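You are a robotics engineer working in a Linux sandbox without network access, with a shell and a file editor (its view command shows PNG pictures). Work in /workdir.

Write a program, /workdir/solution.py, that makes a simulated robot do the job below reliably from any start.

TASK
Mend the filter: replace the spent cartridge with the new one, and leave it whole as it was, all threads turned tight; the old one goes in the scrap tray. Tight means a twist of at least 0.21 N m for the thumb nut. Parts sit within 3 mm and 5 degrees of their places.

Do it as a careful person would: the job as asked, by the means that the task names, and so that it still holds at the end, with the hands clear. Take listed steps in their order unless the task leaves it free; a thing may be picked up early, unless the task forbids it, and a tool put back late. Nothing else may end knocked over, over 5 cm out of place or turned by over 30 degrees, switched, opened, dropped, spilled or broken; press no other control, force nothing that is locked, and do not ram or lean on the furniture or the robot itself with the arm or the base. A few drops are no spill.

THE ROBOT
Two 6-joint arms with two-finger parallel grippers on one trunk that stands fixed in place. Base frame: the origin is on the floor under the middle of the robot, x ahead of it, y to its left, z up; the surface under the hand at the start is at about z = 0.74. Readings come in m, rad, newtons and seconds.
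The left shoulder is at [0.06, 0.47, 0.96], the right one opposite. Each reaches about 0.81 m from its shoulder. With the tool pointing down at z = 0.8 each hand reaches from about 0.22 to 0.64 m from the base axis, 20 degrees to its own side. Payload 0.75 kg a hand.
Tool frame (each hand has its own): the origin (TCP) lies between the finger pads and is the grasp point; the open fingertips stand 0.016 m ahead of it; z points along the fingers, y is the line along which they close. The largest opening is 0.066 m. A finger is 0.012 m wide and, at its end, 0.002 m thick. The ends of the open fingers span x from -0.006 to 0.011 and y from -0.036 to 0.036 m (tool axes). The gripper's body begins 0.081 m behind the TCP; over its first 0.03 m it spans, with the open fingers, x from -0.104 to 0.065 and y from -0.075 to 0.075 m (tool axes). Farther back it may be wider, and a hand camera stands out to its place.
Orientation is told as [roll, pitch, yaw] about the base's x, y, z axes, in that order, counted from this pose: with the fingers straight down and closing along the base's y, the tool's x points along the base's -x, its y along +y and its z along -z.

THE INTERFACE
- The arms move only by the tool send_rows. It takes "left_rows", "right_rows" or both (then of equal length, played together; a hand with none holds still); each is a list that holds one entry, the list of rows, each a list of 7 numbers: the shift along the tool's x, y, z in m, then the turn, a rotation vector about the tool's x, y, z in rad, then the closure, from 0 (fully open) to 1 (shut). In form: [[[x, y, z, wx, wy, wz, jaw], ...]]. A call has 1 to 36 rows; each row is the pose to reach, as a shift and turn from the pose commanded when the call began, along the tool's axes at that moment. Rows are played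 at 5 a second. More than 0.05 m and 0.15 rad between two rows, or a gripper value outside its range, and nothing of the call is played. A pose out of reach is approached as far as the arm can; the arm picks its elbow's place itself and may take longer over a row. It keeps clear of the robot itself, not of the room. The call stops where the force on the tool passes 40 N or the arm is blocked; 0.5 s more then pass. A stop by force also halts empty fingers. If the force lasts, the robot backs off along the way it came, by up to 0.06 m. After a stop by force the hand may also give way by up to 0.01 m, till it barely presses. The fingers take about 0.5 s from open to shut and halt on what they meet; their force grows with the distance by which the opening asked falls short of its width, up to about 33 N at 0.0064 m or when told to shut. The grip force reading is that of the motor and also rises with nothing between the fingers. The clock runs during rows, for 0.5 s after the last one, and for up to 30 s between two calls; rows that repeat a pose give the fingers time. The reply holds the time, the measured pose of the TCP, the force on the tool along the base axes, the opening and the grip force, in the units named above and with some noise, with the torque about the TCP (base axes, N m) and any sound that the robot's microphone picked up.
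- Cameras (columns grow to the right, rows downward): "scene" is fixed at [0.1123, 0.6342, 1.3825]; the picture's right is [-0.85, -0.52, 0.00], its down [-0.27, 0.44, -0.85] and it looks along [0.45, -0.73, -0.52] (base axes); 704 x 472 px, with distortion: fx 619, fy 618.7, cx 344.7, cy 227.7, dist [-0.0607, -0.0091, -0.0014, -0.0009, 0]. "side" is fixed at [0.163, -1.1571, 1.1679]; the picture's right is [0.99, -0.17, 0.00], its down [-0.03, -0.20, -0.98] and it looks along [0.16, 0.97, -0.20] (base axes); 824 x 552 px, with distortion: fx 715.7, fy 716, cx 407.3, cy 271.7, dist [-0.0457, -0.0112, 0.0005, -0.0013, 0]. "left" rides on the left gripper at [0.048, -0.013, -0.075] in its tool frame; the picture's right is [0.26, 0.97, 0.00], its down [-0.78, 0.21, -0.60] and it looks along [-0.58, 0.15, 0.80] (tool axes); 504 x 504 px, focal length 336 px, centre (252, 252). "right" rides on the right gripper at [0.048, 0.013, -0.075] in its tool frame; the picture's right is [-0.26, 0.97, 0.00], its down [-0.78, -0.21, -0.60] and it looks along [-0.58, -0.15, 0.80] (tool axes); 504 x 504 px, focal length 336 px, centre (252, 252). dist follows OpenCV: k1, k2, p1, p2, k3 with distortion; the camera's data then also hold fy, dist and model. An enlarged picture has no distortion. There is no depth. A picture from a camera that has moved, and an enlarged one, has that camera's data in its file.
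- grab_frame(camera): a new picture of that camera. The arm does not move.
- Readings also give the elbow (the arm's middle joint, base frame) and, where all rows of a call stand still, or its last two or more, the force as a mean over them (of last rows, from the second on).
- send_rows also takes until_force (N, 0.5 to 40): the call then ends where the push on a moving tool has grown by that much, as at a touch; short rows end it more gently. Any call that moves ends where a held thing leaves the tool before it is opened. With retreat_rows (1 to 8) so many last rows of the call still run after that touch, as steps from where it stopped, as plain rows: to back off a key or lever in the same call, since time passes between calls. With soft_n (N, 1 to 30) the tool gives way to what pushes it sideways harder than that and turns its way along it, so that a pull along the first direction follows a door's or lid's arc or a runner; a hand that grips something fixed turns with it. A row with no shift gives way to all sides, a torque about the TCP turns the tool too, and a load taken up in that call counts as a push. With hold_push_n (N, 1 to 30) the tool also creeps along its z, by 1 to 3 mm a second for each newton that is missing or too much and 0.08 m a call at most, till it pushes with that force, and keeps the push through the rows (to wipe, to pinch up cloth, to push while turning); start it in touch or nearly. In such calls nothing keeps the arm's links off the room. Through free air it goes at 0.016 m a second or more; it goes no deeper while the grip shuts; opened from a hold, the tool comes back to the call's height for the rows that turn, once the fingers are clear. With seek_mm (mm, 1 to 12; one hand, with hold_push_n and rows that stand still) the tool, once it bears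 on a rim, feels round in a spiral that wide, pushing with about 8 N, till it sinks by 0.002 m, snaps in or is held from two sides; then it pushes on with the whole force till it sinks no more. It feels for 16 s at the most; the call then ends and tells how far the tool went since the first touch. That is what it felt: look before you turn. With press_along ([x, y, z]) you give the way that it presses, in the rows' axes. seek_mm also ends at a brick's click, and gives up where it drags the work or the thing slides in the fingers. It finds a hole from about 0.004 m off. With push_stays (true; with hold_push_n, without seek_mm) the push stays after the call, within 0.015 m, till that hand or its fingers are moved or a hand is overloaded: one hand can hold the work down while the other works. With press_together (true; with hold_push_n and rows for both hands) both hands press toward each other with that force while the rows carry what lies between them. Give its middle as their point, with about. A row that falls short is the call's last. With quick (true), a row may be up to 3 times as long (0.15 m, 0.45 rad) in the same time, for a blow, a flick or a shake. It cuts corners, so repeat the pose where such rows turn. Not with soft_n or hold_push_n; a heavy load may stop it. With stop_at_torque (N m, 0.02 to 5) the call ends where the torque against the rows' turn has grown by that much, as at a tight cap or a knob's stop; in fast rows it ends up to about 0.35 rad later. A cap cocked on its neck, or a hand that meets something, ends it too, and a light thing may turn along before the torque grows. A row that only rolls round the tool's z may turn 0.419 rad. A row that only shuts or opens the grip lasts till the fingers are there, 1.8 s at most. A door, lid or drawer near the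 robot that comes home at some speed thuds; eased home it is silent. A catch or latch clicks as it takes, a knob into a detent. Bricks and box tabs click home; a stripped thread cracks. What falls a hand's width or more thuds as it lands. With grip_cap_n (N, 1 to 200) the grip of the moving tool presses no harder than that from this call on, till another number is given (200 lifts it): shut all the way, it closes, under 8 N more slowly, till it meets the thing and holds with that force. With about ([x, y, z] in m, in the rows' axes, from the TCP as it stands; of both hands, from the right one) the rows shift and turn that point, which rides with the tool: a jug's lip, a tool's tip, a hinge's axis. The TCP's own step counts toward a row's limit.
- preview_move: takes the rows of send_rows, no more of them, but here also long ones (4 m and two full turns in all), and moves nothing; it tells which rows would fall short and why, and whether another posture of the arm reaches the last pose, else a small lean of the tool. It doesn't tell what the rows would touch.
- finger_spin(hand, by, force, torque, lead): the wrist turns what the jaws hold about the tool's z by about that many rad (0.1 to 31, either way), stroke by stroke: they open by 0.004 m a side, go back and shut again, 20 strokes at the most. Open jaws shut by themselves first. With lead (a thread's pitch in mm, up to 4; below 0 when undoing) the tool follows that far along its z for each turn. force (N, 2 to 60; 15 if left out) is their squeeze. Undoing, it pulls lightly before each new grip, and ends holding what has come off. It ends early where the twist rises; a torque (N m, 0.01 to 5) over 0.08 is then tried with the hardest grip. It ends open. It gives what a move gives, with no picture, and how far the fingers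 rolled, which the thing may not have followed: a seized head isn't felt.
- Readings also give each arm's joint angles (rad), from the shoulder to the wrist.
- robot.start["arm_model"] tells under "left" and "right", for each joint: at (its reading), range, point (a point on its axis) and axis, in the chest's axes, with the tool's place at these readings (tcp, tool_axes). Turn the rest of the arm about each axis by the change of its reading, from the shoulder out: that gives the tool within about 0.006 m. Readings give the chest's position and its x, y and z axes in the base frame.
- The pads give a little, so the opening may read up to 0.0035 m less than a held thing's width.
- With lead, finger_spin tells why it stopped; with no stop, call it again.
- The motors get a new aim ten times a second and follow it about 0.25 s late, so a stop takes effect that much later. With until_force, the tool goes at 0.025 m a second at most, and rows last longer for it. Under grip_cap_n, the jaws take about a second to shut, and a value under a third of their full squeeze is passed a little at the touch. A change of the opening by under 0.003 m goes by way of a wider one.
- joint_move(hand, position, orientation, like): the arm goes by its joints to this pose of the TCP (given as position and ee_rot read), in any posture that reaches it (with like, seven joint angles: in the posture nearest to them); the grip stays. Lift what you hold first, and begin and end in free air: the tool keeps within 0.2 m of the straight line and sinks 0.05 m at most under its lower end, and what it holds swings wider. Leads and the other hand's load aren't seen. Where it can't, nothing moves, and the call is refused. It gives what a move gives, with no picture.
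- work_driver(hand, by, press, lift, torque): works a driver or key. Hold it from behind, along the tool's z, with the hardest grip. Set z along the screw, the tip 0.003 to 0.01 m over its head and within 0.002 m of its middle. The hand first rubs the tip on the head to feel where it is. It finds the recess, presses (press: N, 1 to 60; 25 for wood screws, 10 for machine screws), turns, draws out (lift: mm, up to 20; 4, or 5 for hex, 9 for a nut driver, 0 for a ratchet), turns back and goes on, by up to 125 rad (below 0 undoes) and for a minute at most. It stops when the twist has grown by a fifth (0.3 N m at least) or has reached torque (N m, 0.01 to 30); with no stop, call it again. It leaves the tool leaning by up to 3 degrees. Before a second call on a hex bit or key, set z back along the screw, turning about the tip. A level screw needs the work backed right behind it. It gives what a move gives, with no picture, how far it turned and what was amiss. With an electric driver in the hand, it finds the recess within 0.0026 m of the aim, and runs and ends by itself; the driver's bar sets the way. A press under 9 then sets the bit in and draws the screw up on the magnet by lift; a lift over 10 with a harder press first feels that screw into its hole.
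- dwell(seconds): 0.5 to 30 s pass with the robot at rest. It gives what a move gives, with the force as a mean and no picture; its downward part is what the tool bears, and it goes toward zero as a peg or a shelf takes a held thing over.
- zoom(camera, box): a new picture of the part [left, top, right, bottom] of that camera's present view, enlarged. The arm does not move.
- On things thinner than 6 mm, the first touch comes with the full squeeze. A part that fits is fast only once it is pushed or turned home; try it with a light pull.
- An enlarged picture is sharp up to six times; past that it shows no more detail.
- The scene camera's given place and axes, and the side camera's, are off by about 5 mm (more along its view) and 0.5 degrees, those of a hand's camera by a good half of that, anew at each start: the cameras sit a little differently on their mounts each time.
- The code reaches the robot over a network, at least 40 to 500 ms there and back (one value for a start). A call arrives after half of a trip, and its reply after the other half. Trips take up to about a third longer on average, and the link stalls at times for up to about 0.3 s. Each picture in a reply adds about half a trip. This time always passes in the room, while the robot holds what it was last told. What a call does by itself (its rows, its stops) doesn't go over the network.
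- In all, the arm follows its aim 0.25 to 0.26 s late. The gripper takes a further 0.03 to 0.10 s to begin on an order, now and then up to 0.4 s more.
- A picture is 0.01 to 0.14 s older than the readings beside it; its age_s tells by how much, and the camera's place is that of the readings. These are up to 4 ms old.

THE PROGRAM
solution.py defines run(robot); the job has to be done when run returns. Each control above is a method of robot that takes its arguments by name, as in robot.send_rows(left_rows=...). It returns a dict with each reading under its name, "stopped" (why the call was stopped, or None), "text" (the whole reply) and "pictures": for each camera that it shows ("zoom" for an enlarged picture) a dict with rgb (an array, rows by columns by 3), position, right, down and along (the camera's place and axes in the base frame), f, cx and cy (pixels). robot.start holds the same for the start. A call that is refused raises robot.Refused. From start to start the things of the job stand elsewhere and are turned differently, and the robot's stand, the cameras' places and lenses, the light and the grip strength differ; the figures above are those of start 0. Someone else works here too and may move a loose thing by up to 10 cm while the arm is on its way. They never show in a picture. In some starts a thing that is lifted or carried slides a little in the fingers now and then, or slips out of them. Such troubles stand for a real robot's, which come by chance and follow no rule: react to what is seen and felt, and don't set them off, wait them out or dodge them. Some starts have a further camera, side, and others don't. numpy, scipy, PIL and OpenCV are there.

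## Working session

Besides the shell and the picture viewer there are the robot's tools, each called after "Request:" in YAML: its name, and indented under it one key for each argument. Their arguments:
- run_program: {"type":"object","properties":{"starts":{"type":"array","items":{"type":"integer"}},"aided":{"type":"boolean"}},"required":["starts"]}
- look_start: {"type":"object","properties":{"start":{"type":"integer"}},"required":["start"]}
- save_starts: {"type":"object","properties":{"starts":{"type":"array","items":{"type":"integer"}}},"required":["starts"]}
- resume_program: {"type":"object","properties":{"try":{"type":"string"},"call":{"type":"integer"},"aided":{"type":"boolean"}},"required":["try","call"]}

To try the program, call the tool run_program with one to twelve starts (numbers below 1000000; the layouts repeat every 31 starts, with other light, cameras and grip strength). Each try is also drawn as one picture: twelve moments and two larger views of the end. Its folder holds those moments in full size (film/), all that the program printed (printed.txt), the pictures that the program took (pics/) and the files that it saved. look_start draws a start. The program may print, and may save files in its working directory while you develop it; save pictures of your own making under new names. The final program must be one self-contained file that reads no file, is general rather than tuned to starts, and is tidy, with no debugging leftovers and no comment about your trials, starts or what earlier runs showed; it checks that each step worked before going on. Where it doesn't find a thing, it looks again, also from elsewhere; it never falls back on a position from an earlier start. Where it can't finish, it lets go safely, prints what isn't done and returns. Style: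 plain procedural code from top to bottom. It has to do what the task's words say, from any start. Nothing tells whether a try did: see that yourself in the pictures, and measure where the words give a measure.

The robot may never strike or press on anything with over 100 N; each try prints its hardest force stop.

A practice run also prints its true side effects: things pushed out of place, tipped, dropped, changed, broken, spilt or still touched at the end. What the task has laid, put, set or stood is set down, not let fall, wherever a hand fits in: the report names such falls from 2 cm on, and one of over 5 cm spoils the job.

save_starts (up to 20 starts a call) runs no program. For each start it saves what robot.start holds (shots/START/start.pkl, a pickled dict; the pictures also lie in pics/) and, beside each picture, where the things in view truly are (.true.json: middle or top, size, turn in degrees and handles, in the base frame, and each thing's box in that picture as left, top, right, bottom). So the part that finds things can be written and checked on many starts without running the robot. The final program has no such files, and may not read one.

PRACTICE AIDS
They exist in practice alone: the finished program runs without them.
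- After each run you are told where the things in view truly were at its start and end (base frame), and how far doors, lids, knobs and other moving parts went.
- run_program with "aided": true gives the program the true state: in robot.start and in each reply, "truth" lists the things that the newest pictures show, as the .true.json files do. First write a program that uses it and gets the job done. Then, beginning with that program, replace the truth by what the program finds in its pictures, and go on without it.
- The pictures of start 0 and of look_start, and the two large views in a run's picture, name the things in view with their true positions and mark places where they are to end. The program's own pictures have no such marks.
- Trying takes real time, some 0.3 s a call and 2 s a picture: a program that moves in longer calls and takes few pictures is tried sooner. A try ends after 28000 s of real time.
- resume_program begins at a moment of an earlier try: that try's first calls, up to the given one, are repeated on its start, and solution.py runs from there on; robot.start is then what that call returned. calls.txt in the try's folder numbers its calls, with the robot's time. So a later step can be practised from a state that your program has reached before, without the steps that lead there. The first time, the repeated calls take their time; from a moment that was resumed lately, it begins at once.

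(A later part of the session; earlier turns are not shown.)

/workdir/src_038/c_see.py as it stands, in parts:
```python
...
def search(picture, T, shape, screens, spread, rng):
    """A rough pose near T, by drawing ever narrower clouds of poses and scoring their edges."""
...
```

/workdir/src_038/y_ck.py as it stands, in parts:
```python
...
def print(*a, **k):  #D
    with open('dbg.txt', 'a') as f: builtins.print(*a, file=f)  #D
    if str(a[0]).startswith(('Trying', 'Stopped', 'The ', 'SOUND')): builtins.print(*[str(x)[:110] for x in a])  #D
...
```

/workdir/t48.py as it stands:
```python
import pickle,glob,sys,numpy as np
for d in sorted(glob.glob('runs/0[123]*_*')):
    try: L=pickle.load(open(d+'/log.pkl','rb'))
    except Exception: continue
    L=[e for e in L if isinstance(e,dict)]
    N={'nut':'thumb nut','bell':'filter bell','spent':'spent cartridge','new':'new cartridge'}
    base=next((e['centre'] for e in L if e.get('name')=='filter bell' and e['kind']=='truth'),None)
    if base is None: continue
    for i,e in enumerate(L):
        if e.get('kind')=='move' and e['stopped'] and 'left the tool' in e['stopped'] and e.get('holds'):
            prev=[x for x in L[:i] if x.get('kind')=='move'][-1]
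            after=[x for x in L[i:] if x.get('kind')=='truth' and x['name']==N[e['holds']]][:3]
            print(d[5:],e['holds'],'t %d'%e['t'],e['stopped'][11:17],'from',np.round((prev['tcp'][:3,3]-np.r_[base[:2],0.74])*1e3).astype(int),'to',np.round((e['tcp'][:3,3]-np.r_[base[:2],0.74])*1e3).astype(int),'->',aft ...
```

Request:
run_program:
  starts: [340,341,342,343,344,345,346,347,348,349,350,351]
  aided: false

```text
start 340: the program ran to its end; ended at 531 s after 290 calls; force stops 0; side effects: none; picture: runs/038_start340/film.png
truly, at the start (base frame, m): new cartridge middle [0.444, 0.224, 0.787], turned 38.0 degrees; filter bell middle [0.483, 0.07, 0.822], turned -90.0 degrees; thumb nut middle [0.483, 0.07, 0.884], turned -90.0 degrees; spent cartridge middle [0.483, 0.07, 0.817], turned -90.0 degrees; scrap top [0.473, -0.145, 0.744], turned -90.0 degrees; plunger knob middle [0.403, 0.425, 0.752], turned -90.0 degrees; scrap tray middle [0.473, -0.145, 0.754], turned -90.0 degrees; locking collar middle [0.498, 0.425, 0.751], turned -90.0 degrees; plunger knob middle [0.403, 0.52, 0.752], turned -90.0 degrees; spout middle [0.602, 0.437, 0.787], turned -90.0 degrees
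truly, at the end (base frame, m): new cartridge middle [0.483, 0.069, 0.817], turned 28.0 degrees; filter bell middle [0.483, 0.069, 0.822], turned -89.0 degrees; thumb nut middle [0.483, 0.07, 0.884], turned 137.0 degrees; spent cartridge middle [0.477, -0.137, 0.791], turned -103.0 degrees; scrap top [0.473, -0.145, 0.744], turned -90.0 degrees; plunger knob middle [0.403, 0.425, 0.752], turned -90.0 degrees; cane sugar box middle [0.398, -0.512, 0.755], turned 3.0 degrees; locking collar middle [0.498, 0.425, 0.751], turned -90.0 degrees; plunger knob middle [0.403, 0.52, 0.752], turned -90.0 degrees; scrap tray middle [0.473, -0.145, 0.754], turned -90.0 degrees; shipping label middle [0.581, -0.492, 0.815], turned -90.0 degrees; locking collar middle [0.498, 0.52, 0.751], turned -90.0 degrees; drip coffee box middle [0.398, -0.607, 0.761], turned -2.0 degrees; spout middle [0.602, 0.437, 0.787], turned -90.0 degrees; spout middle [0.602, 0.493, 0.787], turned -90.0 degrees; label feeder middle [0.614, -0.492, 0.777], turned -90.0 degrees
The thumb nut was tightened with 0.36 N m.

start 341: the program ran to its end; ended at 615 s after 323 calls; force stops 0; side effects: none; picture: runs/038_start341/film.png
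truly, at the start (base frame, m): new cartridge middle [0.347, 0.113, 0.787], turned -116.0 degrees; filter bell middle [0.433, 0.02, 0.822], turned -90.0 degrees; thumb nut middle [0.433, 0.02, 0.884], turned -90.0 degrees; spent cartridge middle [0.433, 0.02, 0.817], turned -90.0 degrees; scrap top [0.423, -0.195, 0.744], turned -90.0 degrees; scrap tray middle [0.423, -0.195, 0.754], turned -90.0 degrees
truly, at the end (base frame, m): new cartridge middle [0.433, 0.02, 0.817], turned -114.0 degrees; filter bell middle [0.434, 0.02, 0.822], turned -93.0 degrees; thumb nut middle [0.433, 0.02, 0.884], turned 126.0 degrees; spent cartridge middle [0.426, -0.193, 0.791], turned -106.0 degrees; scrap top [0.423, -0.195, 0.744], turned -90.0 degrees; plunger knob middle [0.353, 0.375, 0.752], turned -90.0 degrees; locking collar middle [0.448, 0.375, 0.751], turned -90.0 degrees; plunger knob middle [0.353, 0.47, 0.752], turned -90.0 degrees; scrap tray middle [0.423, -0.195, 0.754], turned -90.0 degrees; locking collar middle [0.448, 0.47, 0.751], turned -90.0 degrees; spout middle [0.552, 0.387, 0.787], turned -90.0 degrees; spout middle [0.552, 0.443, 0.787], turned -90.0 degrees; cane sugar box middle [0.348, -0.562, 0.755], turned 3.0 degrees; shipping label middle [0.531, -0.542, 0.815], turned -90.0 degrees; label feeder middle [0.564, -0.542, 0.777], turned -90.0 degrees; drip coffee box middle [0.348, -0.657, 0.761], turned -2.0 degrees
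Trying again: stopped in row 9 (left hand): the held thing left the tool; the commanded pose is now the measured one
The thumb nut was tightened with 0.38 N m.

start 342: the program ran to its end; ended at 589 s after 309 calls; force stops 0; side effects: none; picture: runs/038_start342/film.png
truly, at the start (base frame, m): new cartridge middle [0.356, 0.128, 0.787], turned -97.0 degrees; filter bell middle [0.433, -0.03, 0.822], turned -90.0 degrees; thumb nut middle [0.433, -0.03, 0.884], turned -90.0 degrees; spent cartridge middle [0.433, -0.03, 0.817], turned -90.0 degrees; scrap top [0.423, -0.245, 0.744], turned -90.0 degrees; plunger knob middle [0.353, 0.325, 0.752], turned -90.0 degrees; locking collar middle [0.448, 0.325, 0.751], turned -90.0 degrees; spout middle [0.552, 0.337, 0.787], turned -90.0 degrees; scrap tray middle [0.423, -0.245, 0.754], turned -90.0 degrees; plunger knob middle [0.353, 0.42, 0.752], turned -90.0 degrees; locking collar middle [0.448, 0.42, 0.751], turned -90.0 degrees; spout middle [0.552, 0.393, 0.787], turned -90.0 degrees
truly, at the end (base frame, m): new cartridge middle [0.433, -0.03, 0.817], turned -101.0 degrees; filter bell middle [0.433, -0.03, 0.822], turned -90.0 degrees; thumb nut middle [0.433, -0.03, 0.884], turned 128.0 degrees; spent cartridge middle [0.422, -0.244, 0.791], turned -109.0 degrees; scrap top [0.423, -0.245, 0.744], turned -90.0 degrees; plunger knob middle [0.353, 0.325, 0.752], turned -90.0 degrees; plunger knob middle [0.353, 0.42, 0.752], turned -90.0 degrees; locking collar middle [0.448, 0.325, 0.751], turned -90.0 degrees; scrap tray middle [0.423, -0.245, 0.754], turned -90.0 degrees; locking collar middle [0.448, 0.42, 0.751], turned -90.0 degrees; spout middle [0.552, 0.337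, 0.787], turned -90.0 degrees; spout middle [0.552, 0.393, 0.787], turned -90.0 degrees; spout holder middle [0.578, 0.365, 0.752], turned -90.0 degrees; cane sugar box middle [0.348, -0.612, 0.755], turned 3.0 degrees; shipping label middle [0.531, -0.592, 0.815], turned -90.0 degrees; label feeder middle [0.564, -0.592, 0.777], turned -90.0 degrees
The thumb nut was tightened with 0.37 N m.

start 343: the program ran to its end; ended at 532 s after 291 calls; force stops 0; side effects: none; picture: runs/038_start343/film.png
truly, at the start (base frame, m): new cartridge middle [0.303, 0.061, 0.787], turned -25.0 degrees; filter bell middle [0.433, 0.07, 0.822], turned -90.0 degrees; thumb nut middle [0.433, 0.07, 0.884], turned -90.0 degrees; spent cartridge middle [0.433, 0.07, 0.817], turned -90.0 degrees; scrap top [0.423, -0.145, 0.744], turned -90.0 degrees; scrap tray middle [0.423, -0.145, 0.754], turned -90.0 degrees; plunger knob middle [0.353, 0.425, 0.752], turned -90.0 degrees; locking collar middle [0.448, 0.425, 0.751], turned -90.0 degrees; spout middle [0.552, 0.437, 0.787], turned -90.0 degrees
truly, at the end (base frame, m): new cartridge middle [0.433, 0.07, 0.817], turned -13.0 degrees; filter bell middle [0.433, 0.07, 0.822], turned -90.0 degrees; thumb nut middle [0.433, 0.07, 0.884], turned 129.0 degrees; spent cartridge middle [0.431, -0.14, 0.791], turned -103.0 degrees; scrap top [0.423, -0.145, 0.744], turned -90.0 degrees; plunger knob middle [0.353, 0.425, 0.752], turned -90.0 degrees; locking collar middle [0.448, 0.425, 0.751], turned -90.0 degrees; cane sugar box middle [0.348, -0.512, 0.755], turned 3.0 degrees; plunger knob middle [0.353, 0.52, 0.752], turned -90.0 degrees; shipping label middle [0.531, -0.492, 0.815], turned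 -90.0 degrees; spout middle [0.552, 0.437, 0.787], turned -90.0 degrees; scrap tray middle [0.423, -0.145, 0.754], turned -90.0 degrees; locking collar middle [0.448, 0.52, 0.751], turned -90.0 degrees; spout middle [0.552, 0.493, 0.787], turned -90.0 degrees; label feeder middle [0.564, -0.492, 0.777], turned -90.0 degrees; drip coffee box middle [0.348, -0.607, 0.761], turned -2.0 degrees
The thumb nut was tightened with 0.34 N m.

start 344: the program ran to its end; ended at 620 s after 359 calls; force stops 0; side effects: none; picture: runs/038_start344/film.png
truly, at the start (base frame, m): new cartridge middle [0.508, 0.156, 0.787], turned -46.0 degrees; filter bell middle [0.433, 0.02, 0.822], turned -90.0 degrees; thumb nut middle [0.433, 0.02, 0.884], turned -90.0 degrees; spent cartridge middle [0.433, 0.02, 0.817], turned -90.0 degrees; scrap top [0.423, -0.195, 0.744], turned -90.0 degrees; scrap tray middle [0.423, -0.195, 0.754], turned -90.0 degrees; plunger knob middle [0.353, 0.375, 0.752], turned -90.0 degrees
truly, at the end (base frame, m): new cartridge middle [0.433, 0.019, 0.817], turned -61.0 degrees; filter bell middle [0.433, 0.019, 0.822], turned -92.0 degrees; thumb nut middle [0.433, 0.02, 0.884], turned 130.0 degrees; spent cartridge middle [0.433, -0.197, 0.791], turned -109.0 degrees; scrap top [0.423, -0.195, 0.744], turned -90.0 degrees; locking collar middle [0.448, 0.375, 0.751], turned -90.0 degrees; scrap tray middle [0.423, -0.195, 0.754], turned -90.0 degrees; locking collar middle [0.448, 0.47, 0.751], turned -90.0 degrees; spout middle [0.552, 0.387, 0.787], turned -90.0 degrees; cane sugar box middle [0.348, -0.562, 0.755], turned 3.0 degrees; shipping label middle [0.531, -0.542, 0.815], turned -90.0 degrees; spout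 middle [0.552, 0.443, 0.787], turned -90.0 degrees; spout holder middle [0.578, 0.415, 0.752], turned -90.0 degrees; label feeder middle [0.564, -0.542, 0.777], turned -90.0 degrees; drip coffee box middle [0.348, -0.657, 0.761], turned -2.0 degrees
Trying again: the filter bell has left the fingers
Trying again: stopped in row 10 (right hand): the held thing left the tool; the commanded pose is now the measured one
The thumb nut was tightened with 0.37 N m.

start 345: the program ran to its end; ended at 591 s after 318 calls; force stops 0; side effects: none; picture: runs/038_start345/film.png
truly, at the start (base frame, m): new cartridge middle [0.478, 0.342, 0.787], turned 87.0 degrees; filter bell middle [0.483, 0.07, 0.822], turned -90.0 degrees; thumb nut middle [0.483, 0.07, 0.884], turned -90.0 degrees; spent cartridge middle [0.483, 0.07, 0.817], turned -90.0 degrees; scrap top [0.473, -0.145, 0.744], turned -90.0 degrees; plunger knob middle [0.403, 0.425, 0.752], turned -90.0 degrees; scrap tray middle [0.473, -0.145, 0.754], turned -90.0 degrees; locking collar middle [0.498, 0.425, 0.751], turned -90.0 degrees; plunger knob middle [0.403, 0.52, 0.752], turned -90.0 degrees; spout middle [0.602, 0.437, 0.787], turned -90.0 degrees; locking collar middle [0.498, 0.52, 0.751], turned -90.0 degrees; spout middle [0.602, 0.493, 0.787], turned -90.0 degrees
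truly, at the end (base frame, m): new cartridge middle [0.484, 0.07, 0.817], turned 59.0 degrees; filter bell middle [0.483, 0.07, 0.822], turned -40.0 degrees; thumb nut middle [0.483, 0.07, 0.884], turned 133.0 degrees; spent cartridge middle [0.481, -0.137, 0.791], turned -104.0 degrees; scrap top [0.473, -0.145, 0.744], turned -90.0 degrees; plunger knob middle [0.403, 0.425, 0.752], turned -90.0 degrees; locking collar middle [0.498, 0.425, 0.751], turned -90.0 degrees; plunger knob middle [0.403, 0.52, 0.752], turned -90.0 degrees; cane sugar box middle [0.398, -0.512, 0.755], turned 3.0 degrees; scrap tray middle [0.473, -0.145, 0.754], turned -90.0 degrees; locking collar middle [0.498, 0.52, 0.751], turned -90.0 degrees; shipping label middle [0.581, -0.492, 0.815], turned -90.0 degrees; spout middle [0.602, 0.437, 0.787], turned -90.0 degrees; drip coffee box middle [0.398, -0.607, 0.761], turned -2.0 degrees; spout middle [0.602, 0.493, 0.787], turned -90.0 degrees; label feeder middle [0.614, -0.492, 0.777], turned -90.0 degrees
The thumb nut was tightened with 0.36 N m.

start 346: the program ran to its end; ended at 664 s after 328 calls; force stops 0; side effects: none; picture: runs/038_start346/film.png
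truly, at the start (base frame, m): new cartridge middle [0.449, 0.383, 0.787], turned 120.0 degrees; filter bell middle [0.433, 0.12, 0.822], turned -90.0 degrees; thumb nut middle [0.433, 0.12, 0.884], turned -90.0 degrees; spent cartridge middle [0.433, 0.12, 0.817], turned -90.0 degrees; scrap top [0.423, -0.095, 0.744], turned -90.0 degrees; scrap tray middle [0.423, -0.095, 0.754], turned -90.0 degrees
truly, at the end (base frame, m): new cartridge middle [0.433, 0.12, 0.817], turned 82.0 degrees; filter bell middle [0.432, 0.12, 0.822], turned -95.0 degrees; thumb nut middle [0.433, 0.12, 0.884], turned 135.0 degrees; spent cartridge middle [0.431, -0.09, 0.791], turned -100.0 degrees; scrap top [0.423, -0.095, 0.744], turned -90.0 degrees; cane sugar box middle [0.348, -0.462, 0.755], turned 3.0 degrees; plunger knob middle [0.353, 0.475, 0.752], turned -90.0 degrees; shipping label middle [0.531, -0.442, 0.815], turned -90.0 degrees; locking collar middle [0.448, 0.475, 0.751], turned -90.0 degrees; drip coffee box middle [0.348, -0.557, 0.761], turned -2.0 degrees; label feeder middle [0.564, -0.442, 0.777], turned -90.0 degrees; spout middle [0.552, 0.487, 0.787], turned -90.0 degrees; plunger knob middle [0.353, 0.57, 0.752], turned -90.0 degrees; scrap tray middle [0.423, -0.095, 0.754], turned -90.0 degrees; cocoa tin middle [0.468, -0.567, 0.76], turned -90.0 degrees; locking collar middle [0.448, 0.57, 0.751], turned -90.0 degrees
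Trying again: stopped in row 12 (left hand): the held thing left the tool; the commanded pose is now the measured one
Trying again: the filter bell is not where it was
The thumb nut was tightened with 0.36 N m.

start 347: the program ran to its end; ended at 753 s after 431 calls; force stops 0; side effects: none; picture: runs/038_start347/film.png
truly, at the start (base frame, m): new cartridge middle [0.298, 0.009, 0.787], turned -4.0 degrees; filter bell middle [0.433, 0.02, 0.822], turned -90.0 degrees; thumb nut middle [0.433, 0.02, 0.884], turned -90.0 degrees; spent cartridge middle [0.433, 0.02, 0.817], turned -90.0 degrees; scrap top [0.423, -0.195, 0.744], turned -90.0 degrees; scrap tray middle [0.423, -0.195, 0.754], turned -90.0 degrees; plunger knob middle [0.353, 0.375, 0.752], turned -90.0 degrees; leaflet middle [0.632, 0.109, 0.873], turned -90.0 degrees; locking collar middle [0.448, 0.375, 0.751], turned -90.0 degrees
truly, at the end (base frame, m): new cartridge middle [0.433, 0.02, 0.817], turned 8.0 degrees; filter bell middle [0.434, 0.02, 0.822], turned -95.0 degrees; thumb nut middle [0.433, 0.02, 0.884], turned 127.0 degrees; spent cartridge middle [0.425, -0.186, 0.791], turned -106.0 degrees; scrap top [0.423, -0.195, 0.744], turned -90.0 degrees; plunger knob middle [0.353, 0.375, 0.752], turned -90.0 degrees; locking collar middle [0.448, 0.375, 0.751], turned -90.0 degrees; plunger knob middle [0.353, 0.47, 0.752], turned -90.0 degrees; scrap tray middle [0.423, -0.195, 0.754], turned -90.0 degrees; locking collar middle [0.448, 0.47, 0.751], turned -90.0 degrees; spout middle [0.552, 0.387, 0.787], turned -90.0 degrees; spout middle [0.552, 0.443, 0.787], turned -90.0 degrees; cane sugar box middle [0.348, -0.562, 0.755], turned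 3.0 degrees; shipping label middle [0.531, -0.542, 0.815], turned -90.0 degrees; spout holder middle [0.578, 0.415, 0.752], turned -90.0 degrees; label feeder middle [0.564, -0.542, 0.777], turned -90.0 degrees
Trying again: stopped in row 9 (left hand): the held thing left the tool; the commanded pose is now the measured one
Trying again: the thumb nut is not as it was put
Trying again: stopped in row 14 (left hand): the held thing left the tool; the commanded pose is now the measured one
The thumb nut was tightened with 0.40 N m.

start 348: the program ran to its end; ended at 723 s after 382 calls; force stops 0; side effects: none; picture: runs/038_start348/film.png
truly, at the start (base frame, m): new cartridge middle [0.486, 0.23, 0.787], turned -64.0 degrees; filter bell middle [0.483, 0.07, 0.822], turned -90.0 degrees; thumb nut middle [0.483, 0.07, 0.884], turned -90.0 degrees; spent cartridge middle [0.483, 0.07, 0.817], turned -90.0 degrees; scrap top [0.473, -0.145, 0.744], turned -90.0 degrees; scrap tray middle [0.473, -0.145, 0.754], turned -90.0 degrees; plunger knob middle [0.403, 0.425, 0.752], turned -90.0 degrees; locking collar middle [0.498, 0.425, 0.751], turned -90.0 degrees
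truly, at the end (base frame, m): new cartridge middle [0.483, 0.07, 0.817], turned -78.0 degrees; filter bell middle [0.483, 0.07, 0.822], turned -89.0 degrees; thumb nut middle [0.483, 0.07, 0.884], turned 123.0 degrees; spent cartridge middle [0.477, -0.139, 0.791], turned -105.0 degrees; scrap top [0.473, -0.145, 0.744], turned -90.0 degrees; plunger knob middle [0.403, 0.425, 0.752], turned -90.0 degrees; locking collar middle [0.498, 0.425, 0.751], turned -90.0 degrees; cane sugar box middle [0.398, -0.512, 0.755], turned 3.0 degrees; plunger knob middle [0.403, 0.52, 0.752], turned -90.0 degrees; scrap tray middle [0.473, -0.145, 0.754], turned -90.0 degrees; shipping label middle [0.581, -0.492, 0.815], turned -90.0 degrees; locking collar middle [0.498, 0.52, 0.751], turned -90.0 degrees; spout middle [0.602, 0.437, 0.787], turned -90.0 degrees; drip coffee box middle [0.398, -0.607, 0.761], turned -2.0 degrees; spout middle [0.602, 0.493, 0.787], turned -90.0 degrees; label feeder middle [0.614, -0.492, 0.777], turned -90.0 degrees
Trying again: stopped in row 15 (left hand): the held thing left the tool; the commanded pose is now the measured one
Trying again: the thumb nut is not where it was
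The thumb nut was tightened with 0.35 N m.

start 349: the program ran to its end; ended at 534 s after 296 calls; force stops 0; side effects: none; picture: runs/038_start349/film.png
truly, at the start (base frame, m): new cartridge middle [0.301, 0.159, 0.787], turned -8.0 degrees; filter bell middle [0.433, 0.07, 0.822], turned -90.0 degrees; thumb nut middle [0.433, 0.07, 0.884], turned -90.0 degrees; spent cartridge middle [0.433, 0.07, 0.817], turned -90.0 degrees; scrap top [0.423, -0.145, 0.744], turned -90.0 degrees; scrap tray middle [0.423, -0.145, 0.754], turned -90.0 degrees; plunger knob middle [0.353, 0.425, 0.752], turned -90.0 degrees; locking collar middle [0.448, 0.425, 0.751], turned -90.0 degrees; spout middle [0.552, 0.437, 0.787], turned -90.0 degrees; plunger knob middle [0.353, 0.52, 0.752], turned -90.0 degrees; spout middle [0.552, 0.493, 0.787], turned -90.0 degrees; locking collar middle [0.448, 0.52, 0.751], turned -90.0 degrees; spout holder middle [0.578, 0.465, 0.752], turned -90.0 degrees
truly, at the end (base frame, m): new cartridge middle [0.433, 0.07, 0.817], turned -2.0 degrees; filter bell middle [0.434, 0.07, 0.822], turned -90.0 degrees; thumb nut middle [0.433, 0.07, 0.884], turned 127.0 degrees; spent cartridge middle [0.426, -0.14, 0.791], turned -104.0 degrees; scrap top [0.423, -0.145, 0.744], turned -90.0 degrees; plunger knob middle [0.353, 0.425, 0.752], turned -90.0 degrees; locking collar middle [0.448, 0.425, 0.751], turned -90.0 degrees; cane sugar box middle [0.348, -0.512, 0.755], turned 3.0 degrees; shipping label middle [0.531, -0.492, 0.815], turned -90.0 degrees; plunger knob middle [0.353, 0.52, 0.752], turned -90.0 degrees; scrap tray middle [0.423, -0.145, 0.754], turned -90.0 degrees; spout middle [0.552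, 0.437, 0.787], turned -90.0 degrees; locking collar middle [0.448, 0.52, 0.751], turned -90.0 degrees; spout middle [0.552, 0.493, 0.787], turned -90.0 degrees; label feeder middle [0.564, -0.492, 0.777], turned -90.0 degrees; drip coffee box middle [0.348, -0.607, 0.761], turned -2.0 degrees
truly, parts that move: brown carton left bottom flap turns from 90 (shut) to 0 (open) degrees: 0 at the start, 0 to 0 on the way, 0 at the end
The thumb nut was tightened with 0.43 N m.

start 350: the program ran to its end; ended at 776 s after 437 calls; force stops 0; side effects: none; picture: runs/038_start350/film.png
truly, at the start (base frame, m): new cartridge middle [0.416, 0.219, 0.787], turned 23.0 degrees; filter bell middle [0.433, 0.02, 0.822], turned -90.0 degrees; thumb nut middle [0.433, 0.02, 0.884], turned -90.0 degrees; spent cartridge middle [0.433, 0.02, 0.817], turned -90.0 degrees; scrap top [0.423, -0.195, 0.744], turned -90.0 degrees; scrap tray middle [0.423, -0.195, 0.754], turned -90.0 degrees; plunger knob middle [0.353, 0.375, 0.752], turned -90.0 degrees; locking collar middle [0.448, 0.375, 0.751], turned -90.0 degrees; spout middle [0.552, 0.387, 0.787], turned -90.0 degrees; leaflet middle [0.705, -0.066, 0.873], turned -95.0 degrees; plunger knob middle [0.353, 0.47, 0.752], turned -90.0 degrees
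truly, at the end (base frame, m): new cartridge middle [0.434, 0.02, 0.817], turned 2.0 degrees; filter bell middle [0.434, 0.021, 0.822], turned -91.0 degrees; thumb nut middle [0.433, 0.02, 0.884], turned 157.0 degrees; spent cartridge middle [0.427, -0.19, 0.791], turned -106.0 degrees; scrap top [0.423, -0.195, 0.744], turned -90.0 degrees; plunger knob middle [0.353, 0.375, 0.752], turned -90.0 degrees; locking collar middle [0.448, 0.375, 0.751], turned -90.0 degrees; plunger knob middle [0.353, 0.47, 0.752], turned -90.0 degrees; scrap tray middle [0.423, -0.195, 0.754], turned -90.0 degrees; locking collar middle [0.448, 0.47, 0.751], turned -90.0 degrees; spout middle [0.552, 0.387, 0.787], turned -90.0 degrees; spout middle [0.552, 0.443, 0.787], turned -90.0 degrees; cane sugar box middle [0.348, -0.562, 0.755], turned 3.0 degrees; shipping label middle [0.531, -0.542, 0.815], turned -90.0 degrees; spout holder middle [0.578, 0.415, 0.752], turned -90.0 degrees; label feeder middle [0.564, -0.542, 0.777], turned -90.0 degrees
Trying again: stopped in row 10 (left hand): the held thing left the tool; the commanded pose is now the measured one
Trying again: stopped in row 9 (left hand): the held thing left the tool; the commanded pose is now the measured one
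Trying again: the thumb nut is not where it was
The thumb nut was tightened with 0.36 N m.

start 351: the program ran to its end; ended at 546 s after 305 calls; force stops 0; side effects: none; picture: runs/038_start351/film.png
truly, at the start (base frame, m): new cartridge middle [0.365, 0.227, 0.787], turned 73.0 degrees; filter bell middle [0.433, 0.12, 0.822], turned -90.0 degrees; thumb nut middle [0.433, 0.12, 0.884], turned -90.0 degrees; spent cartridge middle [0.433, 0.12, 0.817], turned -90.0 degrees; scrap top [0.423, -0.095, 0.744], turned -90.0 degrees; scrap tray middle [0.423, -0.095, 0.754], turned -90.0 degrees; plunger knob middle [0.353, 0.475, 0.752], turned -90.0 degrees; locking collar middle [0.448, 0.475, 0.751], turned -90.0 degrees; spout middle [0.552, 0.487, 0.787], turned -90.0 degrees; spout middle [0.552, 0.543, 0.787], turned -90.0 degrees; plunger knob middle [0.353, 0.57, 0.752], turned -90.0 degrees; locking collar middle [0.448, 0.57, 0.751], turned -90.0 degrees; leaflet middle [0.644, 0.055, 0.873], turned -90.0 degrees; spout holder middle [0.578, 0.515, 0.752], turned -90.0 degrees
truly, at the end (base frame, m): new cartridge middle [0.433, 0.12, 0.817], turned 63.0 degrees; filter bell middle [0.434, 0.12, 0.822], turned -90.0 degrees; thumb nut middle [0.433, 0.12, 0.884], turned -27.0 degrees; spent cartridge middle [0.43, -0.089, 0.791], turned -102.0 degrees; scrap top [0.423, -0.095, 0.744], turned -90.0 degrees; cane sugar box middle [0.348, -0.462, 0.755], turned 3.0 degrees; shipping label middle [0.531, -0.442, 0.815], turned -90.0 degrees; plunger knob middle [0.353, 0.475, 0.752], turned -90.0 degrees; locking collar middle [0.448, 0.475, 0.751], turned -90.0 degrees; drip coffee box middle [0.348, -0.557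, 0.761], turned -2.0 degrees; label feeder middle [0.564, -0.442, 0.777], turned -90.0 degrees; spout middle [0.552, 0.487, 0.787], turned -90.0 degrees; plunger knob middle [0.353, 0.57, 0.752], turned -90.0 degrees; scrap tray middle [0.423, -0.095, 0.754], turned -90.0 degrees; cocoa tin middle [0.468, -0.567, 0.76], turned -90.0 degrees; locking collar middle [0.448, 0.57, 0.751], turned -90.0 degrees
Trying again: the thumb nut is not where it was
The thumb nut was tightened with 0.37 N m.
```

```bash
cd /workdir; export OPENBLAS_NUM_THREADS=1; for d in runs/029_* runs/030_* runs/036_* runs/037_*; do [ -f $d/dbg.txt ] || continue; python3 - $d <<'E'
import sys,re
d=sys.argv[1]; L=open(d+'/dbg.txt').read().splitlines()
i=[k for k,l in enumerate(L) if 'mark nut_on' in l]
if not i: sys.exit()
before=[l for l in L[:i[-1]] if 'TRUE nut' in l]; after=[l for l in L[i[-1]:] if 'TRUE nut' in l]
f=lambda l:(re.search(r', ([-\d.]+)\] yaw',l).group(1),re.search(r'yaw ([-\d.]+)',l).group(1))
print(d[5:],'on',f(before[-1]) if before else None,'end',f(after[-1]) if after else None,'strokes',sum(l.startswith('  on ') for l in L[i[-1]:]),[l[14:40] for l in L if l.startswith('Trying') and 'nut' in l])
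E
done | head -70; ls runs/038_start351; cat runs/038_start351/calls.txt | tail -60 | cut -c1-200
```

```text
029_start201 on ('152.0', '153.0') end ('144.0', '130.0') strokes 8 []
029_start213 on ('152.0', '151.0') end ('144.0', '124.0') strokes 8 []
029_start214 on ('152.0', '153.0') end ('144.0', '128.0') strokes 8 []
029_start224 on ('152.0', '159.0') end ('144.0', '134.0') strokes 8 []
029_start230 on ('152.0', '158.0') end ('144.0', '135.0') strokes 8 []
029_start235 on ('152.0', '168.0') end ('144.0', '142.0') strokes 8 []
029_start236 on ('152.0', '164.0') end ('144.0', '140.0') strokes 8 []
029_start266 on ('152.0', '157.0') end ('144.0', '133.0') strokes 8 []
029_start274 on ('152.0', '155.0') end ('144.0', '130.0') strokes 8 []
029_start277 on ('152.0', '161.0') end ('144.0', '139.0') strokes 8 []
029_start62 on ('152.0', '151.0') end ('144.0', '125.0') strokes 8 []
030_start202 on ('152.0', '163.0') end ('144.0', '138.0') strokes 8 []
030_start203 on ('152.0', '160.0') end ('144.0', '118.0') strokes 8 ["('bell', 'carry', 1), ('be", 'forced drop of nut']
030_start206 on ('152.0', '-130.0') end ('144.0', '-155.0') strokes 8 ["('new', 'carry', 1), ('nut", 'forced drop of nut']
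030_start208 on ('152.0', '-154.0') end ('144.0', '-178.0') strokes 8 ["('bell', 'carry', 1), ('be", 'the thumb nut is not where', 'forced drop of nut']
030_start209 on ('152.0', '117.0') end ('144.0', '92.0') strokes 8 ["('bell', 'lift', 2), ('new", 'forced drop of nut']
030_start211 on ('152.0', '104.0') end ('144.0', '78.0') strokes 8 ["('new', 'carry', 1), ('nut", 'forced drop of nut', 'forced drop of nut']
030_start216 on ('152.0', '155.0') end ('144.0', '130.0') strokes 8 []
036_start313 on ('152.0', '152.0') end ('144.0', '126.0') strokes 8 []
036_start317 on ('152.0', '161.0') end ('144.0', '134.0') strokes 8 []
036_start324 on ('152.0', '152.0') end ('144.0', '130.0') strokes 8 ['the thumb nut is not as it']
036_start326 on ('152.0', '158.0') end ('144.0', '131.0') strokes 8 []
036_start327 on ('152.0', '157.0') end ('144.0', '133.0') strokes 8 []
036_start328 on ('152.0', '169.0') end ('144.0', '144.0') strokes 8 []
036_start329 on ('152.0', '159.0') end ('144.0', '134.0') strokes 8 []
036_start330 on ('152.0', '154.0') end ('144.0', '129.0') strokes 8 []
036_start331 on ('152.0', '156.0') end ('144.0', '133.0') strokes 8 []
037_start325 on ('152.0', '152.0') end ('144.0', '126.0') strokes 8 []
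037_start332 on ('152.0', '159.0') end ('144.0', '137.0') strokes 8 []
037_start333 on ('152.0', '160.0') end ('144.0', '134.0') strokes 8 []
037_start334 on ('152.0', '159.0') end ('144.0', '132.0') strokes 8 []
037_start335 on ('152.0', '151.0') end ('144.0', '127.0') strokes 8 []
037_start336 on ('152.0', '155.0') end ('144.0', '131.0') strokes 8 []
037_start337 on ('152.0', '153.0') end ('144.0', '129.0') strokes 8 []
037_start338 on ('152.0', '151.0') end ('144.0', '124.0') strokes 8 []
037_start339 on ('152.0', '161.0') end ('144.0', '134.0') strokes 8 []
037_start66 on ('152.0', '155.0') end ('144.0', '130.0') strokes 8 []
037_start89 on ('152.0', '152.0') end ('144.0', '127.0') strokes 8 []
037_start90 on ('152.0', '152.0') end ('144.0', '126.0') strokes 8 []
calls.txt
film
film.png
pics
printed.txt
solution.py
246 411.7 s send_rows
247 413.1 s send_rows
248 414.7 s send_rows
249 420.9 s send_rows
250 422.3 s send_rows
251 425.8 s send_rows
252 427.4 s send_rows
253 428.8 s send_rows
254 430.4 s send_rows
255 436.6 s send_rows
256 438.0 s send_rows
257 441.4 s send_rows
258 443.0 s send_rows
259 444.4 s send_rows
260 446.0 s send_rows
261 452.2 s send_rows
262 453.6 s send_rows
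263 457.0 s send_rows
264 458.6 s send_rows
265 460.5 s send_rows
266 462.1 s send_rows
267 468.4 s send_rows
268 469.8 s send_rows
269 473.1 s send_rows
270 474.8 s send_rows
271 476.4 s send_rows
272 478.3 s send_rows
273 480.0 s send_rows
274 486.2 s send_rows
275 487.6 s send_rows
276 491.0 s send_rows
277 492.7 s send_rows
278 494.6 s send_rows
279 496.2 s send_rows
280 502.4 s send_rows
281 503.8 s send_rows
282 507.2 s send_rows
283 508.7 s send_rows
284 510.7 s send_rows
285 512.3 s send_rows
286 518.3 s send_rows
287 519.5 s send_rows
288 521.6 s send_rows
289 523.2 s send_rows
290 524.6 s send_rows
291 525.8 s send_rows
292 527.0 s send_rows
293 528.2 s send_rows
294 529.4 s send_rows
295 530.6 s send_rows
296 532.0 s send_rows
297 534.2 s send_rows
298 535.6 s send_rows
299 535.7 s grab_frame
300 537.0 s send_rows
301 538.6 s send_rows
302 539.6 s joint_move
303 542.8 s send_rows
304 544.0 s send_rows
305 545.6 s send_rows
```

View /workdir/runs/038_start350/film.png

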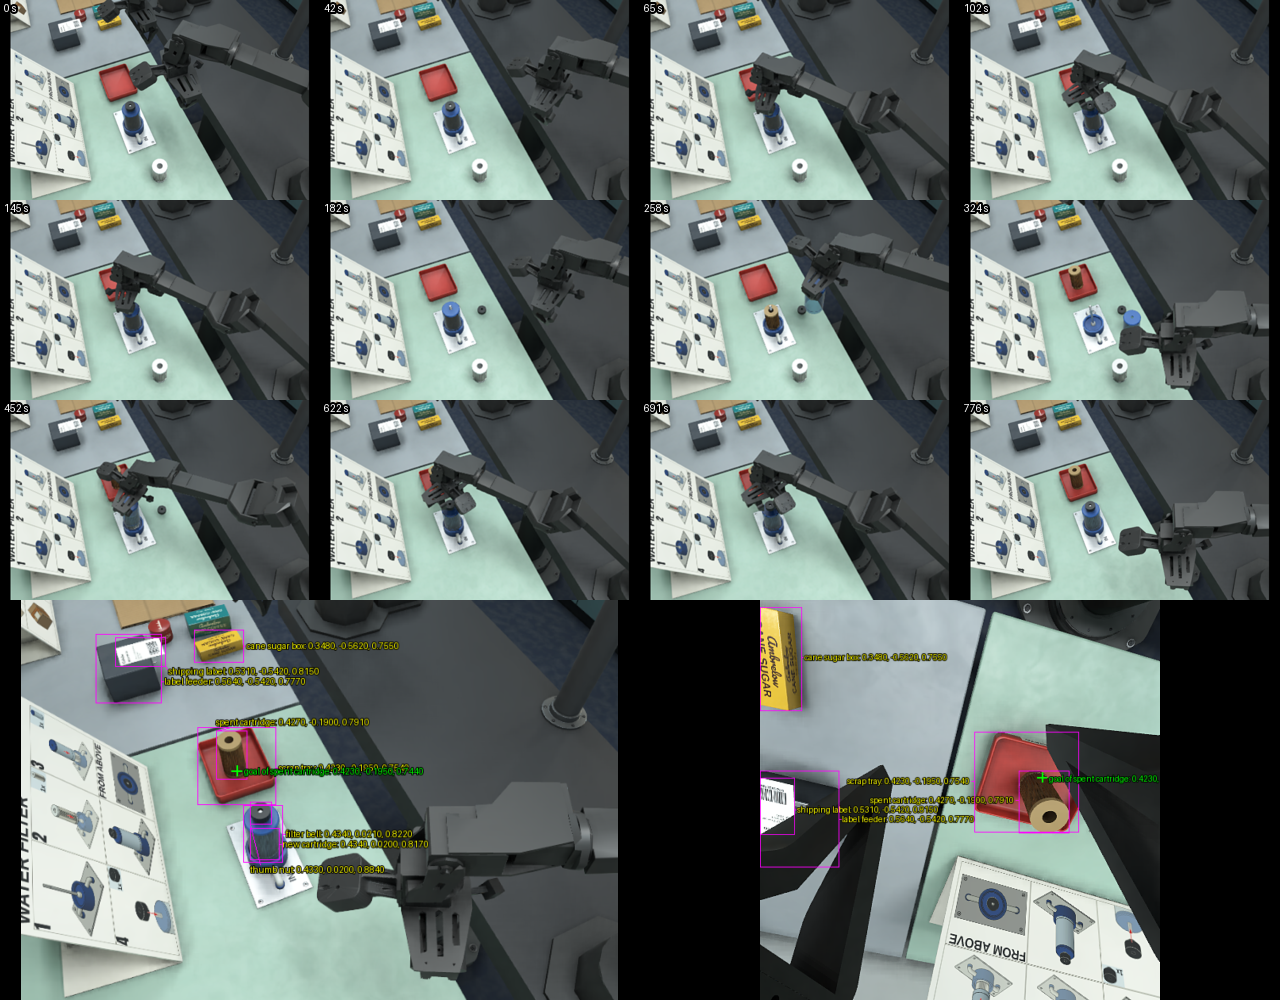

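```bash
cd /workdir; export OPENBLAS_NUM_THREADS=1; python3 t48.py | grep -E "^03[67]"; for s in 341 344 346 347 348 350; do ls runs/038_start$s/pics | grep png | tr '\n' ' ' | sed 's/.png//g; s/_left/L/g; s/_right/R/g' | cut -c1-900; echo; done
```

```text
036_start314 bell t 199 row 10 from [-125  -49  258] to [-127  -45  122] -> ([-148, 14, 29], 90)
036_start314 bell t 286 row 8  from [-137   -9  265] to [-124  -47  127] -> ([-539, 290, -711], 90)
036_start324 nut t 151 row 11 from [-115  -19  188] to [-113  -17   49] -> ([-151, 30, 10], 180)
036_start325 new t 276 row 11 from [-115  -41   77] to [-115  -43  183] -> ([-89, -46, 25], 88)
036_start325 new t 359 row 3  from [-55 574 197] to [-64 571  76] -> ([-97, 573, 23], 90)
036_start326 new t 263 row 9  from [-23 187  80] to [-22 186 170] -> ([-12, 186, 47], 0)
036_start66 new t 325 row 15 from [-20 273  80] to [-18 273 246] -> ([3, 350, 45], 90)
037_start66 bell t 349 row 9  from [-132  -60   94] to [-132  -61  182] -> ([-119, -56, 52], 0)
000L 000R 000_scene 000_side 002L 004R 008R 009R 010R 013R 015R 018R 022L 023L 024L 026L 029L 031L 034L 036L 039L 042L 044L 091L 093L 096L 102L 104L 106L 109L 111L 115L 116L 118L 121L 124L 126L 132L 135R 138R 140R 142R 146R 147R 149R 152R 155R 157R 162R 165R 167R 169R 172L 176L 177L 179L 182L 185L 187L 193L 202L 204L 208L 209L 211L 219L 220L 222L 224L 226L 228L 232L 233L 235L 238L 240L 242L 246L 249L 256L 259L 262L 263L 265L 268L 270L 273L 276L 280L 286L 291L 363L 

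000L 000R 000_scene 000_side 002L 004R 008R 009R 010R 013R 015R 017R 021L 022L 023L 026L 028L 030L 033L 035L 037L 040L 042L 096L 098L 100L 106L 109L 111L 113L 116L 119L 120L 122L 126L 128L 133L 134L 136L 138L 140L 143L 145L 147L 149L 153L 154L 157L 160L 163L 165L 170L 174R 176R 178R 180R 184R 185R 187R 195R 196R 198R 200R 202R 204R 208R 209R 211R 214R 216R 219R 224R 226R 228R 231R 234L 237L 238L 241L 245L 247L 249L 252L 261L 263L 266L 267L 269L 273L 275L 277L 282L 286L 289L 292L 295L 306L 308L 311L 312L 314L 318L 320L 322L 398L 

000L 000R 000_scene 000_side 002L 004R 008R 009R 011R 013R 016R 019R 023L 024L 025L 028L 030L 033L 036L 038L 041L 044L 046L 093L 096L 098L 104L 107L 109L 111L 114L 117L 118L 120L 128L 130L 132L 134L 136L 139L 142L 143L 145L 149L 151L 153L 159L 162R 165R 167R 169R 173R 175R 177R 180R 183R 188R 198R 201R 203R 205R 209L 212L 213L 215L 219L 221L 223L 230L 238L 240L 244L 247L 248L 250L 252L 254L 257L 260L 262L 264L 268L 270L 272L 275L 279L 289L 291L 294L 295L 299L 302L 304L 306L 371L 

000L 000R 000_scene 000_side 002L 004R 008R 009R 010R 013R 015R 017R 021L 022L 023L 026L 028L 030L 034L 036L 038L 041L 043L 091L 093L 095L 102L 104L 106L 108L 111L 113L 116L 118L 120L 123L 125L 129L 131L 134L 140L 145L 149L 155L 161L 162L 164L 167L 169L 171L 174L 176L 178L 180L 183L 186L 187L 190L 196L 200L 206L 211L 216L 219L 221L 223L 225L 228L 231L 232L 234L 242L 243L 245L 247L 249L 251L 254L 255L 258L 261L 263L 265L 271L 274R 276R 278R 280R 284R 285R 288R 292R 294R 296R 302R 304R 306R 308R 311L 315L 316L 318L 321L 323L 325L 332L 342L 344L 347L 348L 351L 354L 356L 358L 364L 368L 373L 376L 380L 389L 391L 394L 395L 397L 400L 402L 404L 474L 

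000L 000R 000_scene 000_side 002L 004R 008R 009R 010R 013R 016R 018R 022L 023L 024L 027L 029L 032L 035L 037L 040L 045L 048L 099L 102L 104L 110L 112L 115L 117L 119L 123L 124L 126L 130L 132L 134L 140L 144R 146R 148R 150R 154R 155R 158R 161R 164R 168R 178R 181R 183R 186R 189L 192L 193L 196L 200L 202L 204L 209L 218L 220L 223L 224L 226L 234L 236L 237L 239L 241L 244L 246L 249L 250L 252L 255L 258L 260L 266L 270L 275L 279L 286L 292L 298L 303L 309L 320L 322L 325L 328L 329L 332L 334L 336L 338L 340L 342L 346L 347L 349L 352L 354L 356L 427L 

000L 000R 000_scene 000_side 002L 004R 008R 009R 010R 013R 015R 018R 022L 023L 024L 026L 029L 031L 034L 036L 039L 044L 047L 110L 112L 114L 120L 123L 125L 127L 130L 133L 134L 136L 140L 142L 149L 150L 152L 154L 156L 159L 161L 163L 166L 169L 171L 173L 177L 179L 181L 187L 190R 192R 194R 197R 200R 201R 203R 206R 209R 211R 216R 218R 221R 223R 226L 229L 231L 234L 237L 239L 241L 247L 255L 258L 261L 262L 264L 271L 272L 275L 277L 279L 281L 284L 286L 289L 293L 295L 297L 301L 304L 309L 315L 320L 325L 328L 332L 339L 345L 350L 357L 367L 369L 372L 373L 375L 379L 380L 382L 384L 386L 388L 390L 392L 396L 397L 400L 403L 405L 407L 482L 
```

```bash
cd /workdir; python3 - <<'E'
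import cv2,numpy as np
ims=[]
for s in range(340,352):
    im=cv2.imread(f'runs/038_start{s}/film.png')[600:,:640]
    im=cv2.resize(im,(600,375),interpolation=cv2.INTER_AREA); cv2.putText(im,str(s),(25,25),0,0.9,(0,0,255),2); ims.append(im)
cv2.imwrite('v/a.png',np.vstack([np.hstack(ims[k:k+3]) for k in range(0,12,3)]))
E
cmp solution.py runs/038_start351/solution.py && echo same
```

```text
same
```

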